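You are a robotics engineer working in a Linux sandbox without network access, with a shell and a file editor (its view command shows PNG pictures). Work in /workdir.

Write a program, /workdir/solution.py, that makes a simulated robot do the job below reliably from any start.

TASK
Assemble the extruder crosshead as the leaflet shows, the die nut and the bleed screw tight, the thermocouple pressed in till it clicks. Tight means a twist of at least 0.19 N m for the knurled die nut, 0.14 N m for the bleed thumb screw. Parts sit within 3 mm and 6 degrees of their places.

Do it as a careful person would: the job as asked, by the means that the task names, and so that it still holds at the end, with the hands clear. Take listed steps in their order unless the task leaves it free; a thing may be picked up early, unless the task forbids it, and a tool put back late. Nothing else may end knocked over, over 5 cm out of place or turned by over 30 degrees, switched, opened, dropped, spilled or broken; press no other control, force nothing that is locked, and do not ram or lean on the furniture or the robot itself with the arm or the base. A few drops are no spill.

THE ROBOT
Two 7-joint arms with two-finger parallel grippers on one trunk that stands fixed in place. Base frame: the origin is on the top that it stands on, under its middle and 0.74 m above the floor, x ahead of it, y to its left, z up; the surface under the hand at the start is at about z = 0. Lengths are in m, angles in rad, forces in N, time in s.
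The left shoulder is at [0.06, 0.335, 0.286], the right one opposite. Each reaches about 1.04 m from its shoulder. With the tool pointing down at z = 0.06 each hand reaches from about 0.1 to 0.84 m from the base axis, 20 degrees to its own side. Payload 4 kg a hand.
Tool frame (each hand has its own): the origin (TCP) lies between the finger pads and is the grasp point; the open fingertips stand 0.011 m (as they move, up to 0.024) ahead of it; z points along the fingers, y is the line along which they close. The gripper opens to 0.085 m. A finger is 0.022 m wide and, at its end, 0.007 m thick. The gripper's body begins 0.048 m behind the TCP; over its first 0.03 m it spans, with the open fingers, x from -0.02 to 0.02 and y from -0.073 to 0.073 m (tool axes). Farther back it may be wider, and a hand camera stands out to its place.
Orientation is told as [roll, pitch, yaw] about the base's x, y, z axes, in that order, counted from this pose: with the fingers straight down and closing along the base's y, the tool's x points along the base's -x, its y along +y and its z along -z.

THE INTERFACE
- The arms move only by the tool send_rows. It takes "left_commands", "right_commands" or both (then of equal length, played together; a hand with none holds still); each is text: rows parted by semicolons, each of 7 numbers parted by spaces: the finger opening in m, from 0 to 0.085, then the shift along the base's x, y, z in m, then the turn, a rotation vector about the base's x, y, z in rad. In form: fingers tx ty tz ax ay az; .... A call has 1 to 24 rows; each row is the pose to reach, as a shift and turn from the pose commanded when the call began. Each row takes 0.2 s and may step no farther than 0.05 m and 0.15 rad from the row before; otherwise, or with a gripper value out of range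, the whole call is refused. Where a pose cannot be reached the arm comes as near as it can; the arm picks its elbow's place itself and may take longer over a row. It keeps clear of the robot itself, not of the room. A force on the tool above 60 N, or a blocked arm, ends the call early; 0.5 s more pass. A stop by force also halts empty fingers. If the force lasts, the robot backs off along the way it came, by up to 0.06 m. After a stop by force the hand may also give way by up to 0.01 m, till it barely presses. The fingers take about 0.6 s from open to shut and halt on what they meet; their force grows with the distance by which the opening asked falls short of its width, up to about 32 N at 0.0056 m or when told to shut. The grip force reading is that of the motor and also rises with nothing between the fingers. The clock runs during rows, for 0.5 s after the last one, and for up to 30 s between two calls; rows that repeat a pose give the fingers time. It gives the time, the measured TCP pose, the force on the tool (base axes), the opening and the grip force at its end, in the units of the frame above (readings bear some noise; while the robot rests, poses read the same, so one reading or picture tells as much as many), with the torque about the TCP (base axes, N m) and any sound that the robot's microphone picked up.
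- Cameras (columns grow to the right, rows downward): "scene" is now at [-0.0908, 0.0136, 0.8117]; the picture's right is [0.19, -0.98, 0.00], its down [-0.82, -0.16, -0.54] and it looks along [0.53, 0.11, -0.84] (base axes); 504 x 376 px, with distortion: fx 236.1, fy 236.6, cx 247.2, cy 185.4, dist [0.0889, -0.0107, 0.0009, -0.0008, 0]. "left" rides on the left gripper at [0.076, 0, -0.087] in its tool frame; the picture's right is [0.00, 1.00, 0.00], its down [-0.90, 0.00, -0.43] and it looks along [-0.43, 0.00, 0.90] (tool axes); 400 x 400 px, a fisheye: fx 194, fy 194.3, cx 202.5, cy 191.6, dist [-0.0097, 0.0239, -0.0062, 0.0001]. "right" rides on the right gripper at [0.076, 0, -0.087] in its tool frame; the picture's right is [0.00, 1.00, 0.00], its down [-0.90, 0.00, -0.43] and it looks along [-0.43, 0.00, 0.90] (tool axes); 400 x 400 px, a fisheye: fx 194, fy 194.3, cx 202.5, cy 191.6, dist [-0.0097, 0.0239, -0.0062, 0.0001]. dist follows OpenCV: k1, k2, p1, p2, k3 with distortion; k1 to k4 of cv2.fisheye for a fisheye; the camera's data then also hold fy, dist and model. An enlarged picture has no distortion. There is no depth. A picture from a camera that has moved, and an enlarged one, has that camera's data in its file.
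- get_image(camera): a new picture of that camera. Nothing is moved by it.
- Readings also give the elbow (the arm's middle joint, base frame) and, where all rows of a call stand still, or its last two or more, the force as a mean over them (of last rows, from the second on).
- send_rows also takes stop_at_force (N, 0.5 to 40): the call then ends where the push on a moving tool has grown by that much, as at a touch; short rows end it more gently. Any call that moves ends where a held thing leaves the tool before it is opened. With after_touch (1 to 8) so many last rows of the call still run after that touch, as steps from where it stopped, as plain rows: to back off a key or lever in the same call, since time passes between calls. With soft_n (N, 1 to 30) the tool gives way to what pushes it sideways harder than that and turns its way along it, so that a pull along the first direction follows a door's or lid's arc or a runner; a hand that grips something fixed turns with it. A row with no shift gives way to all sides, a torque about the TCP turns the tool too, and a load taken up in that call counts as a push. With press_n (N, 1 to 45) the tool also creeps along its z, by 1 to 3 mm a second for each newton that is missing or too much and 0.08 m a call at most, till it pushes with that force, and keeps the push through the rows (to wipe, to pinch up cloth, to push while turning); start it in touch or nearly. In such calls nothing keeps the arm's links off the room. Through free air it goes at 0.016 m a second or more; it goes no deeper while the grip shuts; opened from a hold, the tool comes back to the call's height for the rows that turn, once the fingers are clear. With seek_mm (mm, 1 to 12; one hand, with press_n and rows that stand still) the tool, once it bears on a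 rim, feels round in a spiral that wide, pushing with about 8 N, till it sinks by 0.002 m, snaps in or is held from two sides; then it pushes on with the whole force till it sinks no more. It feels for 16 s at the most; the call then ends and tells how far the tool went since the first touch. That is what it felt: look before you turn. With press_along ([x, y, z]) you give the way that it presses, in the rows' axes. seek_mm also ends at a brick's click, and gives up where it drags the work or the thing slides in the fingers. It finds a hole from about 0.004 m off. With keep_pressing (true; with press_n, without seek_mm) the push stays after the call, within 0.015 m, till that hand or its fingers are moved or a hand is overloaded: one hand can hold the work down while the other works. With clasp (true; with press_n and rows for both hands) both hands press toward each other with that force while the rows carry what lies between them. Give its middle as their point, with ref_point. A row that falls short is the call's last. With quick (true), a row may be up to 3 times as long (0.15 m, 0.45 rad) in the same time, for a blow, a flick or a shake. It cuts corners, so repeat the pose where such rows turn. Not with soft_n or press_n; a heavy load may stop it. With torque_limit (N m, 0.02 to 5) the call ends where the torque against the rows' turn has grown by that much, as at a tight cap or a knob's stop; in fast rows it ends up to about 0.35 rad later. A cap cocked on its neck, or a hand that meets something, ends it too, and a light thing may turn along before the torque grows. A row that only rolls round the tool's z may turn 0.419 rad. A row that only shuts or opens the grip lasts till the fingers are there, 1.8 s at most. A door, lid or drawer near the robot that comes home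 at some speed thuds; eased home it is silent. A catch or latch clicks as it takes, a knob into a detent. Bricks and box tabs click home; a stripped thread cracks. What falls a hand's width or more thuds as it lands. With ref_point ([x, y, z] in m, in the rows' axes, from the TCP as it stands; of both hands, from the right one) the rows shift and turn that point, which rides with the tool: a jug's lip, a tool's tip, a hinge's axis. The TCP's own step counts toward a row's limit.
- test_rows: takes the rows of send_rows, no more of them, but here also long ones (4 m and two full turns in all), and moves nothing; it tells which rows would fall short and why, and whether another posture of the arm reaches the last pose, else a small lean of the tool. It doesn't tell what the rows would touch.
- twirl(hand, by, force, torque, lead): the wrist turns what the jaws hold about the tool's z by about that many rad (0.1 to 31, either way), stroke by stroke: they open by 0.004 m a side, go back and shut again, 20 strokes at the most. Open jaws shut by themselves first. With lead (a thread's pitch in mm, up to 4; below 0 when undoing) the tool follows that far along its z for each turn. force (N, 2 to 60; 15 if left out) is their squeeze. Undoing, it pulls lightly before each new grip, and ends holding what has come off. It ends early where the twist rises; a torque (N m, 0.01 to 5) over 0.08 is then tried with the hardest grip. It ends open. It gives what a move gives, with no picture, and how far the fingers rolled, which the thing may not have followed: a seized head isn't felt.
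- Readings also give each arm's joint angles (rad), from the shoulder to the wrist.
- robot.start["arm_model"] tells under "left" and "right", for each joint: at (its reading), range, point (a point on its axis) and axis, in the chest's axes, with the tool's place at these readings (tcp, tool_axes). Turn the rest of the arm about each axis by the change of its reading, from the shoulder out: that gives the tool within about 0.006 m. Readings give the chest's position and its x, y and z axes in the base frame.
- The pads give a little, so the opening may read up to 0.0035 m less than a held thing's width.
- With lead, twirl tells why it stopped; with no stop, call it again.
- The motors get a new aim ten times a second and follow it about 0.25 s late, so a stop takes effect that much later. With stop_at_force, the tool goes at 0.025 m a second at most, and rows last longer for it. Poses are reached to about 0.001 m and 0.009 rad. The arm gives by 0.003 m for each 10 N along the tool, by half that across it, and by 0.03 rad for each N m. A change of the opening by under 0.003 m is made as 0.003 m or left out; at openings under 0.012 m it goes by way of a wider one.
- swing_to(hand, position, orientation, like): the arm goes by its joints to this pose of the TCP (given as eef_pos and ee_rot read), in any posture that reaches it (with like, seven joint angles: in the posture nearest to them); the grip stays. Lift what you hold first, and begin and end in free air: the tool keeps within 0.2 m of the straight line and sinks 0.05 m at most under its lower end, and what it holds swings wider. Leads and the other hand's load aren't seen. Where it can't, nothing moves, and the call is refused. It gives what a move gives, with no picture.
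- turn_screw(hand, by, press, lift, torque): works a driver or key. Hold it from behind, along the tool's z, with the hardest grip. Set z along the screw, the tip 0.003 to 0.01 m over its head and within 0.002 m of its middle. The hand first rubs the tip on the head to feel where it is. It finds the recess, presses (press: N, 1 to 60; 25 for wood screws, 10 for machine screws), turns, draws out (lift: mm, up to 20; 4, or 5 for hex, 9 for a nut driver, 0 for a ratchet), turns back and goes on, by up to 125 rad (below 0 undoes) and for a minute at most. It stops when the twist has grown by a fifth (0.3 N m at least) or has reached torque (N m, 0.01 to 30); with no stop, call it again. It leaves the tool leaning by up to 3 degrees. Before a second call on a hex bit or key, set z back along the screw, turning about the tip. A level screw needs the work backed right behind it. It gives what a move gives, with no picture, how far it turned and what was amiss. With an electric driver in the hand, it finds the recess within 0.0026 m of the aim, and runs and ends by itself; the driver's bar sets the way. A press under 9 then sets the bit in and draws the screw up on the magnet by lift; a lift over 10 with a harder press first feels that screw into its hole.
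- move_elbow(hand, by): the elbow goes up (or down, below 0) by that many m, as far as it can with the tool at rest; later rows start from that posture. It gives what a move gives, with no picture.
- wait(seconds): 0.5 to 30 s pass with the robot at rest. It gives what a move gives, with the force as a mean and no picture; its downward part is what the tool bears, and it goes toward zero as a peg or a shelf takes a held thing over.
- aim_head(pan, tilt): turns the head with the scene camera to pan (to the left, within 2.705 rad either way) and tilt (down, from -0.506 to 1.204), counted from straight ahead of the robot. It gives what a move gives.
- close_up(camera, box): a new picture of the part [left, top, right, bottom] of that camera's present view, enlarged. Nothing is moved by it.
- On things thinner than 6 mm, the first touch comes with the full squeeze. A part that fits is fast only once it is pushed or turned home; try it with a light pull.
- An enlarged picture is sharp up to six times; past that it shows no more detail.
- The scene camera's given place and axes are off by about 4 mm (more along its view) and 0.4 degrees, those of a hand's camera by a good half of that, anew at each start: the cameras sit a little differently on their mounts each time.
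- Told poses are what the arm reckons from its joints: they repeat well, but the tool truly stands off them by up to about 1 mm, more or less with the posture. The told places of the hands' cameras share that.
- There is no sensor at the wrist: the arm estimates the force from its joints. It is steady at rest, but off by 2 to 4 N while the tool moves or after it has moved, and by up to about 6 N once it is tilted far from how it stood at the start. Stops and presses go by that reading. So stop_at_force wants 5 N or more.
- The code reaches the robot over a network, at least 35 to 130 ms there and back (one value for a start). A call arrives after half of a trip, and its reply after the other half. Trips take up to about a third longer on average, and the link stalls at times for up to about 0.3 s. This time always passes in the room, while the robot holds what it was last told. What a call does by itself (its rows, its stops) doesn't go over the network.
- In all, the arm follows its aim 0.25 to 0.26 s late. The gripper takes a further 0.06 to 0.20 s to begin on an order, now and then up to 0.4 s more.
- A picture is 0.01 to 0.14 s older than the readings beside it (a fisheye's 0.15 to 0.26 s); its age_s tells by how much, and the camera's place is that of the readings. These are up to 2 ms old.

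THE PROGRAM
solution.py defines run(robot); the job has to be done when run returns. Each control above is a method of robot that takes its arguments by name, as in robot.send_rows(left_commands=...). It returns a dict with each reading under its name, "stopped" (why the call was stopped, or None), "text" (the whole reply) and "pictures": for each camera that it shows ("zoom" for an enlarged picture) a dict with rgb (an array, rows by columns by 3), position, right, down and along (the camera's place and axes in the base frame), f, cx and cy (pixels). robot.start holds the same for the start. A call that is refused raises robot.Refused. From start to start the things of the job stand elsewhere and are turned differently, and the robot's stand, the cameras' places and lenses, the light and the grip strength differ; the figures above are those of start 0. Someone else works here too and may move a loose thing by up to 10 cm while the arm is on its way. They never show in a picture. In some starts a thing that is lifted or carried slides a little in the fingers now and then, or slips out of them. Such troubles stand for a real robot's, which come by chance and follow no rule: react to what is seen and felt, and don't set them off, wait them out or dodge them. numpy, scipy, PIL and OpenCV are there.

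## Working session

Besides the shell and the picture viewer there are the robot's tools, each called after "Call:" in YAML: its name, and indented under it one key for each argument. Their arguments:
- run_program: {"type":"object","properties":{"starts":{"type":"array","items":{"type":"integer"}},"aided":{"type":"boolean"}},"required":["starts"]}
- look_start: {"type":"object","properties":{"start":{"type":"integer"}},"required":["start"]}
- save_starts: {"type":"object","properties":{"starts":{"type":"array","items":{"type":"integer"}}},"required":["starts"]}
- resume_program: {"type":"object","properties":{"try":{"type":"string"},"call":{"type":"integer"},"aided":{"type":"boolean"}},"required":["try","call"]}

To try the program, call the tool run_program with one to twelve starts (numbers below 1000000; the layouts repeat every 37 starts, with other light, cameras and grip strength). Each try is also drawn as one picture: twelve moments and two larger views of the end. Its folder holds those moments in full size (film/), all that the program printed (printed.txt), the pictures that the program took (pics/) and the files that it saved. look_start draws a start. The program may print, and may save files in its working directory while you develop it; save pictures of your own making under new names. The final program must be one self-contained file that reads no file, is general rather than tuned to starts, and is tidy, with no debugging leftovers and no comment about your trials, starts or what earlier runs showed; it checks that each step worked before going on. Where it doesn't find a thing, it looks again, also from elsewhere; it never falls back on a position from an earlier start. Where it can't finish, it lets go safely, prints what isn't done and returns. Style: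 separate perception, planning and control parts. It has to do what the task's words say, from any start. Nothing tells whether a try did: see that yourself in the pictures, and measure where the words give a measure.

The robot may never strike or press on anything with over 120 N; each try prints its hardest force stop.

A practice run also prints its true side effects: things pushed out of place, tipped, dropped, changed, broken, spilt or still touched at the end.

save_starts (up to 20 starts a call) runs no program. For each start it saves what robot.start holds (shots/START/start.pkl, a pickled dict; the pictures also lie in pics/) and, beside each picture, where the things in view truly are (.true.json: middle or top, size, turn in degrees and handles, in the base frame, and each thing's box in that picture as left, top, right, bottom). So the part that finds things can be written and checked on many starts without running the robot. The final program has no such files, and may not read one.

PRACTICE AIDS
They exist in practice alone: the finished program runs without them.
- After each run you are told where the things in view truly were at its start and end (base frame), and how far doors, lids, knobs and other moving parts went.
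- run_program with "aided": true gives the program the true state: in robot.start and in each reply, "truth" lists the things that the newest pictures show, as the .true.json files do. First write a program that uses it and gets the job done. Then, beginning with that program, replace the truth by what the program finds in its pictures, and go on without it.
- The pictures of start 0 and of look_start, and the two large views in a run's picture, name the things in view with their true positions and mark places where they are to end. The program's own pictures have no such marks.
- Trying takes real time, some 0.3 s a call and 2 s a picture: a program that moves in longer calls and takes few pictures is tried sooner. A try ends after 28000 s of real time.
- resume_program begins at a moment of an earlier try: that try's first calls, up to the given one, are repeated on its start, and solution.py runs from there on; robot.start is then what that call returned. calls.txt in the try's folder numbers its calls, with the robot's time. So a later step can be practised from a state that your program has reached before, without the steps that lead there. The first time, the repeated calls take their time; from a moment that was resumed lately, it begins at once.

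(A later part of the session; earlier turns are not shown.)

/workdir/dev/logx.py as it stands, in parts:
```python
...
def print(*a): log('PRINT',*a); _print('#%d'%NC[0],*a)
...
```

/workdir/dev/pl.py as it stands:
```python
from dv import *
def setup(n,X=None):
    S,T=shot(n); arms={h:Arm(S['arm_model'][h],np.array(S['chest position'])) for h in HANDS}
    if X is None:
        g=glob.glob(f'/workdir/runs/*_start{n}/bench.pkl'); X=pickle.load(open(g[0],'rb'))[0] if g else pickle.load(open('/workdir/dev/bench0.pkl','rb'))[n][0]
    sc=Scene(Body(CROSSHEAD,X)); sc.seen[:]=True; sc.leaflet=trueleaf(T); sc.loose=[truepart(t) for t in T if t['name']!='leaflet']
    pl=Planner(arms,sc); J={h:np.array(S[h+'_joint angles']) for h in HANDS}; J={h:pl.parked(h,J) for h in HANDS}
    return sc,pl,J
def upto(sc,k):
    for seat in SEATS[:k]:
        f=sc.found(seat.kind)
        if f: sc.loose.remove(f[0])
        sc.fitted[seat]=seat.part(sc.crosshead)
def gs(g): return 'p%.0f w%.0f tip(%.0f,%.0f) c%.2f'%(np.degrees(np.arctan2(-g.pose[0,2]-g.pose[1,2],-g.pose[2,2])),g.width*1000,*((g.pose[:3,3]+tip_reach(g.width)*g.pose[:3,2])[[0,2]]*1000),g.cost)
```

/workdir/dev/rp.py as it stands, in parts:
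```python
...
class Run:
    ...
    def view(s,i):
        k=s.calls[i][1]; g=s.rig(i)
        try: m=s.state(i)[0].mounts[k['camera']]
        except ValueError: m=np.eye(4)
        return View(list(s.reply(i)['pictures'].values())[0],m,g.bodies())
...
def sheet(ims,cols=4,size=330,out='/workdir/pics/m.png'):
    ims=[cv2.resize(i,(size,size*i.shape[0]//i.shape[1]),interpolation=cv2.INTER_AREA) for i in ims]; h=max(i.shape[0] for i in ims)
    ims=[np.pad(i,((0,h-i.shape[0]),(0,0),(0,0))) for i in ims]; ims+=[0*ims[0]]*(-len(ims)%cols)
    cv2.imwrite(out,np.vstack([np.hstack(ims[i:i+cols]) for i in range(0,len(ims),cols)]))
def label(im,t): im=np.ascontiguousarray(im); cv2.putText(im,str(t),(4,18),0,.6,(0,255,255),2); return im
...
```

```bash
cd /workdir; export OMP_NUM_THREADS=1 OPENBLAS_NUM_THREADS=1; sed -n '/===== screen/,/#203/p' runs/012_start3/log.txt | grep -v "^      |\|update.*- \[\] + \[\]\|'scene'" | cut -c1-190 | head -50; cd dev; python3 - <<'E'
from rp import *
a,b=Run('012_start3'),Run('012_start4')
z=lambda r,lo,hi:[i for i in range(lo,hi) if r.calls[i][0]=='close_up']
print(z(a,130,152),z(a,198,206),z(b,140,156))
sheet([label(a.view(i).rgb[...,::-1],i) for i in z(a,130,152)+z(a,203,204)]+[label(b.view(i).rgb[...,::-1],i) for i in z(b,140,153)],4,300)
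E
```

```text
===== screen slide #133 cpu 44s mem 211MB
    leg 0.6s slid[125 493  37] t0 q1.64 left pitch 45 w14 lvl 54 lean 45 cost 2.8 to seat
  #134 234.2 swing_to l  [136.  495.2 171.2] w25.2 F [-0.8 -1.1  0.6] q [-0. -0. -0.  0. -0. -0. -0.]
  #135 235.5 send_rows l  [136.5 496.4 171.4] w25.2 F [-1.8 -1.3  1. ] q [-0.65  0.48 -0.03  2.11  0.32  1.3   0.21]
  #136 close_up {'camera': 'left', 'box': [70, 0, 337, 267]}
    update 4.3s - [] + ['scre[ 82 576  16] t0 q2.35']
    measure 0.0s slid[124 493  39] t0 q1.64 [0.1 1.  1.9]/[-0.3  0.1 -1.5] sup 0.83
  #137 241.2 send_rows l  [135.2 494.6 173.8] w25.2 F [ 0.4 -0.9  0. ] q [-0.64  0.47 -0.03  2.12  0.32  1.3   0.22]
  #138 242.8 send_rows l  [134.8 495.1 118.6] w25.2 F [ 0.7 -0.6  1.5] q [-0.64  0.61 -0.02  2.16  0.34  1.13  0.17]
  #139 close_up {'camera': 'left', 'box': [128, 67, 276, 215]}
    measure 0.1s slid[119 492  36] t2 q1.64 [-0.3  6.7 -2.9]/[ 2.5 -0.2 -0.8] sup 0.72
  #140 244.7 send_rows l  [134.9 495.3 173.7] w25.2 F [ 1.  -1.2  0.5] q [-0.64  0.47 -0.02  2.12  0.32  1.3   0.23]
PRINT screen slide: the screen slide is not where it was a moment ago
    leg 0.2s slid[124 493  39] t0 q1.64 left pitch 45 w14 lvl 54 lean 45 cost 2.4 to seat
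  #141 246.2 send_rows l  [134.9 495.1 173.5] w25.2 F [ 0.1 -2.1 -0.1] q [-0.64  0.47 -0.03  2.12  0.32  1.3   0.22]
  #142 close_up {'camera': 'left', 'box': [70, 0, 336, 267]}
    update 4.8s - ['slid[124 493  39] t0 q1.64'] + ['slid[121 495  37] t0 q1.76']
    measure 0.0s slid[121 494  37] t0 q1.76 [-1.3  0.3  0. ]/[-0.   0.   3.4] sup 0.89
  #143 252.1 swing_to l  [132.  494.5 171.5] w25.2 F [ 1.8  0.4 -0.3] q [ 0.01  0.    0.02 -0.   -0.    0.    0.01]
  #144 253.4 send_rows l  [132.  494.5 171.5] w25.2 F [ 1.9  0.3 -0.1] q [-0.56  0.46 -0.02  2.17  0.36  1.26  0.24]
  #145 255.0 send_rows l  [131.8 494.1 116.7] w25.2 F [-0.6 -0.2  2. ] q [-0.56  0.6  -0.    2.21  0.39  1.08  0.17]
  #146 close_up {'camera': 'left', 'box': [129, 67, 276, 215]}
    measure 0.1s slid[121 494  37] t0 q1.76 [ 0.  -0.1  0. ]/[ 0.  -0.   1.4] sup 0.58
  #147 257.4 send_rows l {'stop_at_force': 10} [132.6 495.1  70.9] w25.2 F [ 0.1 -0.5  2.4] q [-0.56  0.74  0.02  2.21  0.4   0.96  0.13]
  #148 258.8 send_rows l  [132.4 495.   71. ] w14.0 F [-0.4 -0.9  3.1] q [-0.56  0.74  0.02  2.21  0.4   0.96  0.13]
  #149 260.3 send_rows l  [132.5 494.5 156. ] w0.0 F [ 0.5  0.3 -0.3] q [-0.56  0.5   0.    2.17  0.36  1.22  0.23]
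  #150 261.9 send_rows l  [132.1 494.4 171.9] w0.0 F [-1.4 -0.6  0.3] q [-0.56  0.46  0.    2.16  0.35  1.26  0.25]
PRINT screen slide: the part has slipped out of the fingers
  #151 264.9 swing_to l  [309.8 538.5 610.4] w0.0 F [ 1.6 -0.2  0.5] q [ 0.01  0.   -0.   -0.01  0.01  0.   -0.01]
  #152 aim_head {'pan': 0.5269279582364945, 'tilt': 1.1344452194082222}
  #153 wait {'seconds': 0.5}
    update 4.6s - ['die[202  54   9] t180 q1.78'] + ['heat[179  44  33] t0 q1.84', 'die[193  46   9] t180 q1.78']
    update 2.7s - ['cup[246 308  71] t90 q0.56'] + []
    update 3.0s - ['heat[179  44  33] t0 q1.84', 'die[193  46   9] t180 q1.78'] + ['heat[178  45  33] t0 q1.97']
    update 1.8s - [] + ['cup[-77  21  19] t90 q1.22']
  #171 aim_head {'pan': 0.5269279582364945, 'tilt': 1.1344452194082222}
  #172 wait {'seconds': 0.5}
  #190 306.3 swing_to l  [201.1 533.8 213.8] w0.0 F [0.9 0.1 0.7] q [ 0.09 -0.    0.09  0.    0.    0.   -0.  ]
  #191 307.7 send_rows l  [201.2 533.9 214.2] w85.2 F [ 0.2 -0.7  0.2] q [-0.88 -0.03  0.09  2.22 -0.    0.94  0.27]
  #192 close_up {'camera': 'left', 'box': [87, 76, 318, 307]}
    update 2.8s - ['scre[ 82 576  16] t0 q2.35'] + ['slid[116 532   7] t86 q1.63', 'ring[ 76 576  18] t90 q1.20']
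    leg 28.9s slid[116 532   7] t86 q1.63 None
  #193 339.1 swing_to l  [141.1 576.6 190.7] w85.2 F [ 1.8 -0.1  0.8] q [ 0.23 -0.01  0.25  0.   -0.02  0.    0.02]
  #194 340.4 swing_to l  [141.6 576.4 190.7] w85.2 F [ 1.9 -0.2  0.9] q [ 0.24 -0.01  0.25  0.01 -0.01  0.    0.02]
  #195 341.7 swing_to l  [141.6 576.4 190.7] w85.2 F [ 1.9 -0.2  0.8] q [ 0.24 -0.01  0.25  0.01 -0.01  0.    0.02]
  #196 343.0 swing_to l  [141.5 576.4 190.7] w85.2 F [ 2.  -0.1  0.7] q [ 0.24 -0.01  0.25  0.01 -0.01  0.    0.02]
  #197 344.5 swing_to l  [155.4 564.7 190.6] w85.2 F [-0.5  0.   0.9] q [ 0.21 -0.01  0.21  0.01 -0.    0.   -0.  ]
  #198 345.7 swing_to l  [155.2 564.8 190.5] w85.2 F [-0.4  0.   0.9] q [ 0.21 -0.    0.21  0.01 -0.    0.   -0.  ]
  #199 346.9 swing_to l  [155.2 564.8 190.5] w85.2 F [-0.5  0.1  1. ] q [ 0.21 -0.    0.21  0.01 -0.    0.   -0.  ]
  #200 348.1 swing_to l  [155.2 564.8 190.5] w85.2 F [-0.5  0.2  1. ] q [ 0.21 -0.    0.21  0.01 -0.    0.   -0.  ]
[133, 136, 139, 142, 146] [203, 205] [140, 143, 146, 149, 152, 154]
```

View /workdir/pics/m.png

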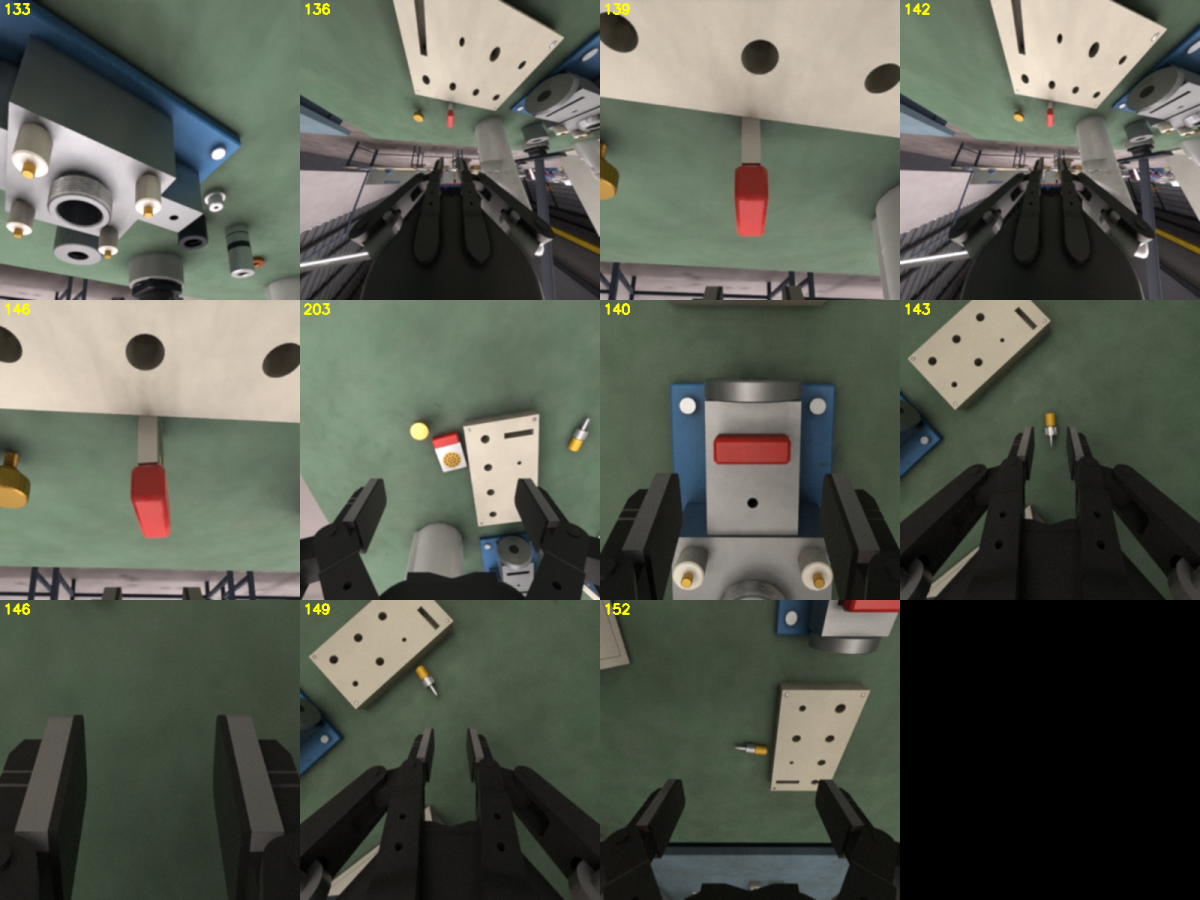

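```bash
cd /workdir && ls && wc -l src/*.py && cat src/p0_base.py src/p1b_models.py
```

```text
__pycache__
dev
pics
runs
shots
solution.py
src
src_v1
src_v2
start0
   100 src/p0_base.py
   218 src/p1_shapes.py
   153 src/p1b_models.py
   149 src/p1c_robot.py
   160 src/p2_view.py
   181 src/p3_match.py
   203 src/p4_scene.py
   317 src/p5_plan.py
   105 src/p6_planner.py
   370 src/p7_control.py
   110 src/p8_lookout.py
    95 src/p9_job.py
  2161 total
"""Assemble the extruder crosshead as its leaflet shows.

The file has five parts: models (the shapes of the parts, the bench and the robot), perception
(finding and measuring those shapes in pictures), planning (grips, postures and clear paths),
control (guarded moves) and the job itself. Lengths are in m unless a name or note says mm.
"""
from collections import defaultdict
from contextlib import contextmanager, suppress
from dataclasses import dataclass, replace
from functools import cached_property, lru_cache
from itertools import chain, islice, product

import cv2
import numpy as np
from scipy.spatial.transform import Rotation

MM = 0.001
EX, EY, EZ = np.eye(3)
HANDS = ("left", "right")


def other(hand):
    return HANDS[hand == "left"]


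class Trouble(Exception):
    """A step did not work; the message says what was seen or felt."""


# ======================================================================================
# Geometry
# ======================================================================================

def dot(a, b):
    return np.einsum("...i,...i", a, b)


def unit(v):
    v = np.asarray(v, float)
    return v / np.maximum(np.sqrt(dot(v, v)), 1e-12)[..., None]


def turn(axis, angle):
    """Rotation matrix about a unit axis, or a stack of them for an array of angles."""
    x, y, z = axis
    cross = np.array([[0, -z, y], [z, 0, -x], [-y, x, 0]])
    angle = np.asarray(angle, float)[..., None, None]
    return np.eye(3) + np.sin(angle) * cross + (1 - np.cos(angle)) * (cross @ cross)


def frame(origin=(0, 0, 0), axes=np.eye(3)):
    """A pose as a 4 by 4 matrix, or a stack of them."""
    pose = np.zeros((*np.broadcast_shapes(np.shape(origin)[:-1], np.shape(axes)[:-2]), 4, 4))
    pose[..., :3, :3], pose[..., :3, 3], pose[..., 3, 3] = axes, origin, 1
    return pose


def inverse(pose):
    return frame(-pose[:3, 3] @ pose[:3, :3], pose[:3, :3].T)


def placed(pose, points):
    """Points given in a frame, expressed in that frame's parent."""
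    if pose.ndim > 2:
        return points @ pose[..., :3, :3].swapaxes(-1, -2) + pose[..., None, :3, 3]
    return np.asarray(points) @ pose[:3, :3].T + pose[:3, 3]


def local(pose, points):
    """Points given in a frame's parent, expressed in that frame."""
    return (np.asarray(points) - pose[:3, 3]) @ pose[:3, :3]


def shifted(pose, shift):
    return frame(pose[..., :3, 3] + shift, pose[..., :3, :3])


def turned(pose, rotation, about):
    return frame(about + rotation @ (pose[:3, 3] - about), rotation @ pose[:3, :3])


def nudged(pose, twist):
    """The pose moved by a small shift and rotation vector, both in its own axes."""
    return pose @ frame(twist[:3], Rotation.from_rotvec(twist[3:]).as_matrix())


def axes_along(z):
    """Some right-handed axes with the given z."""
    z = unit(z)
    x = unit(np.cross(EY if abs(z[1]) < 0.9 else EX, z))
    return np.c_[x, np.cross(z, x), z]


def angle_between(a, b):
    return float(np.arccos(np.clip(unit(a) @ unit(b), -1, 1)))


def level_distance(a, b):
    return float(np.hypot(a[0] - b[0], a[1] - b[1]))


# ======================================================================================
# Models: the parts and the bench (sizes in mm)
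# ======================================================================================

ALONG_X = turn(EY, np.pi / 2)
HEATER_HOLES = [(x, y) for x in (-35, 35) for y in (-35, 35)]

# The crosshead's frame lies on the bench under its bore: x toward the bleed block, y to the wall.
CROSSHEAD = Shape(
    Block((-135, 112), (-58, 58), (0, 8.3), "blue"),
    Block((-48, 48), (-48, 48), (8.3, 66), "steel"),
    Block((-128, -48), (-27, 27), (8.3, 62), "steel"),
    Block((48, 100), (-18, 18), (8.3, 56), "steel"),
    rod(29.5, -140, -128, "steel", (0, 0, 40.3), ALONG_X),
    Lathed(["steel", (0, 66), (21.25, 66), (21.25, 81), (20.2, 82), (16.3, 82), (15.4, 80.5), "hole", (0, 80.5)]),
    *(rod(5.5, 8.3, 14.5, "steel", (x, y, 0)) for x in (-120, 97) for y in (-45, 45)),
    *(spot(6.35, (x, y, 66)) for x, y in HEATER_HOLES),
    spot(3.1, (-68, 0, 62)),
    spot(4.2, (82, 0, 56)),
    Block((-108.35, -99.65), (-20.3, 20.3), (62, 62.02), "hole"))

RACK = Shape(
    Block((-96, 96), (-52, 52), (0, 24), "cream"),
    *(spot(6.35, (x, -24, 24)) for x in (-72, -24, 24, 72)),
    spot(4.2, (72, 24, 24)), spot(6.2, (24, 24, 24)), spot(3.1, (-24, 24, 24)),
    Block((-76.35, -67.65), (3.7, 44.3), (24, 24.02), "hole"))
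RACK_PLACE = frame((-0.285, -0.006, 0))

MAT = Block((-655, 645), (-350, 500), (-30, 0))
WALL = Shape(Block((-1500, 1500), (490, 600), (0, 540), "wall"),
             *(Block((side * 640, side * 730), (370, 520), (0, 900), "wall") for side in (-1, 1)))

LEAFLET = Shape(
    Block((-210.5, 210.5), (0, 1.5), (0, 305), "paper", frame((0, -0.096, 0), turn(EX, -0.52))),
    Block((-210.5, 210.5), (-94, 96), (0, 2), "paper"), printed=True)
# Until the leaflet is found, the arms keep out of the whole space before the wall where it may stand.
LEAFLET_ZONE = Shape(Block((-380, 380), (110, 490), (0, 270), "paper"), printed=True)


@dataclass(eq=False)
class Kind:
    """A kind of part. Its frame is at the middle of its underside, z up as it is fitted."""
    name: str
    shape: Shape
    count: int
    tilts: tuple        # tilts of its axis, in degrees, at which it can rest on the bench
    widths: tuple       # (width along y, lowest z, highest z) of each stretch that the pads can grip
    depths: tuple = ()  # the same along x, for a part that is not round

    @property
    def round(self):
        return not self.depths

    @cached_property
    def height(self):
        return self.shape.skin(2 * MM)[:, 2].max()

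    @lru_cache(maxsize=None)
    def rests(self):
        """Its poses at rest on the bench, with its middle over the origin."""
        turns = [turn(EY, np.radians(tilt)) for tilt in self.tilts]
        if not self.round:
            turns.append(turn(EY, np.pi / 2) @ turn(EZ, np.pi / 2))
        return [frame((*(-R[:2, 2] * self.height / 2), -(self.shape.skin(2 * MM) @ R[2]).min()), R) for R in turns]

    def steady_rests(self):
        """The rests in which it is safe to set it down: on a broad end or on its side."""
        def steady(rest):
            points = placed(rest, self.shape.skin(2 * MM))
            return np.linalg.norm(points[points[:, 2] < 0.3 * MM, :2], axis=1).max() > 4 * MM
        return [rest for rest in self.rests() if steady(rest)]


HEATER = Kind("cartridge heater", Shape(Lathed([
    "steel", (0, 0), (5.1, 0), (6.1, 1), (6.1, 41), "ceramic", (8.4, 41), (8.4, 59.5), (7.9, 60), (2.9, 60),
    "brass", (2.9, 65.6), (2.5, 66), (0, 66)])),
    4, (0, 87), ((12, 1, 41), (16.7, 41, 60)))
SLIDE = Kind("screen slide", Shape(
    Block((-4, 4), (-20, 20), (0, 47), "steel"), Block((-5.3, 5.3), (-18.3, 18.3), (47, 63), "red"),
    Block((-7, 7), (-18.3, 18.3), (48.5, 61.3), "red"), Block((-5.3, 5.3), (-20, 20), (48.5, 61.3), "red"),
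    spot(15, (4, 0, 19), "brass", ALONG_X), spot(15, (-4, 0, 19), "brass", ALONG_X.T)),
    1, (0, 86, 180), ((40, 0, 63),), ((8, 0, 47), (14.1, 47, 63)))
THERMOCOUPLE = Kind("thermocouple", Shape(Lathed([
    "steel", (0, 0), (2, 0), (2.8, 1), (2.8, 16), (7, 16), (7.8, 17), (7.8, 31), (7, 32),
    "yellow", (7, 51), (6, 52), (0, 52)])),
    1, (0, 93, 180), ((15.6, 16, 32), (14.1, 32, 52)))
SCREW = Kind("bleed screw", Shape(Lathed([
    "brass", (0, 0), (3, 0), (3.9, 1), (3.9, 13), (7, 13), (7, 18), (12.6, 18), (12.6, 30.4), (12, 31), (0, 31)])),
    1, (0, 65, 90, 180), ((7.8, 1, 13), (14, 13, 18), (25.8, 18, 31)))
CARTRIDGE = Kind("flow cartridge", Shape(Lathed([
    "steel", (0, 0), (14, 0), (15, 1), (15, 12), "black", (15, 14), "steel", (15, 26.2), "black", (15, 35),
    "steel", (15, 67), (13.9, 68), (7.2, 68), (6.2, 67), "hole", (0, 67)])),
    1, (0, 90, 180), ((30, 0, 68),))
TIP = Kind("guide tip", Shape(Lathed([
    "brass", (0, 0), (4.9, 0), (5.9, 1), (5.9, 19), (7.9, 19), (7.9, 28), (2, 40.3), (0, 40.3)])),
    1, (0, 88), ((11.8, 1, 19), (15.8, 19, 28)))
CUP = Kind("die cup", Shape(Lathed([
    "black", (10, 12), (15.3, 12), (15.3, 1), (16.3, 0), (19, 0), (19, 33.2), (18.2, 34), (12, 34), (11.3, 33.2),
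    (11.3, 28), (10, 28), (10, 12)])),
    1, (0, 90, 180), ((38.1, 0, 34),))
DIE = Kind("extrusion die", Shape(Lathed([
    "steel", (2.4, 6), (6, 0), (11, 0), (11, 6), (8, 6), (8, 17), (7, 18), (2.4, 18), "hole", (2.4, 6)])),
    1, (0, 103, 180), ((21.8, 0, 6), (16, 6, 17)))
RING = Kind("thrust ring", Shape(Lathed([
    "copper", (8.4, 0.8), (9.2, 0), (17.2, 0), (18, 0.8), (18, 8.2), (17.2, 9), (9.2, 9), (8.4, 8.2), (8.4, 0.8)])),
    1, (0, 90), ((36, 0, 9),))
NUT = Kind("die nut", Shape(Lathed([
    "hole", (11.9, 57), (22, 57), (22, 0), "gunmetal", (26, 0), (27, 1), (27, 62.2), (26, 63), (11.9, 63),
    (11.9, 57)])),
    1, (0, 90, 180), ((53.9, 0, 63),))
KINDS = (HEATER, SLIDE, THERMOCOUPLE, SCREW, CARTRIDGE, TIP, CUP, DIE, RING, NUT)


@dataclass(eq=False)
class Part(Body):
    kind: Kind
    grain: float = np.inf   # the pixel size of the picture in which it was found
    quality: float = 0.0    # how well it matched there

    @property
    def axis(self):
        return self.pose[:3, 2]


@dataclass(eq=False)
class Seat:
    """Where a part belongs on the crosshead (mm)."""
    kind: Kind
    place: tuple        # of the part's underside, when it is home
    mouth: float        # how far above that it first meets its hole's rim
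    clear: float        # how far above that it is clear of all that it goes over
    thread: float = 0   # how far above that it rests on its thread
    lead: float = 0     # of that thread
    twist: float = 0    # N m to which it is screwed tight
    push: float = 0     # N with which it is pressed till it clicks

    def part(self, crosshead):
        """The part at home."""
        return Part(self.kind.shape, crosshead.pose @ frame(np.array(self.place) * MM), self.kind)


# The steps, in the leaflet's order.
SEATS = (*(Seat(HEATER, (x, y, 26), 40, 40) for x, y in HEATER_HOLES),
         Seat(SLIDE, (-104, 0, 22), 40, 40),
         Seat(THERMOCOUPLE, (-68, 0, 44), 18, 18, push=20),
         Seat(SCREW, (82, 0, 43), 13, 13, thread=8, lead=1.35, twist=0.19),
         Seat(CARTRIDGE, (0, 0, 26), 56, 56),
         Seat(TIP, (0, 0, 74.5), 19.5, 19.5),
         Seat(CUP, (0, 0, 82), 12, 34),
         Seat(DIE, (0, 0, 110), 6, 6),
         Seat(RING, (0, 0, 116), 12, 12),
         Seat(NUT, (0, 0, 69), 13, 59, thread=8, lead=2, twist=0.25))
```

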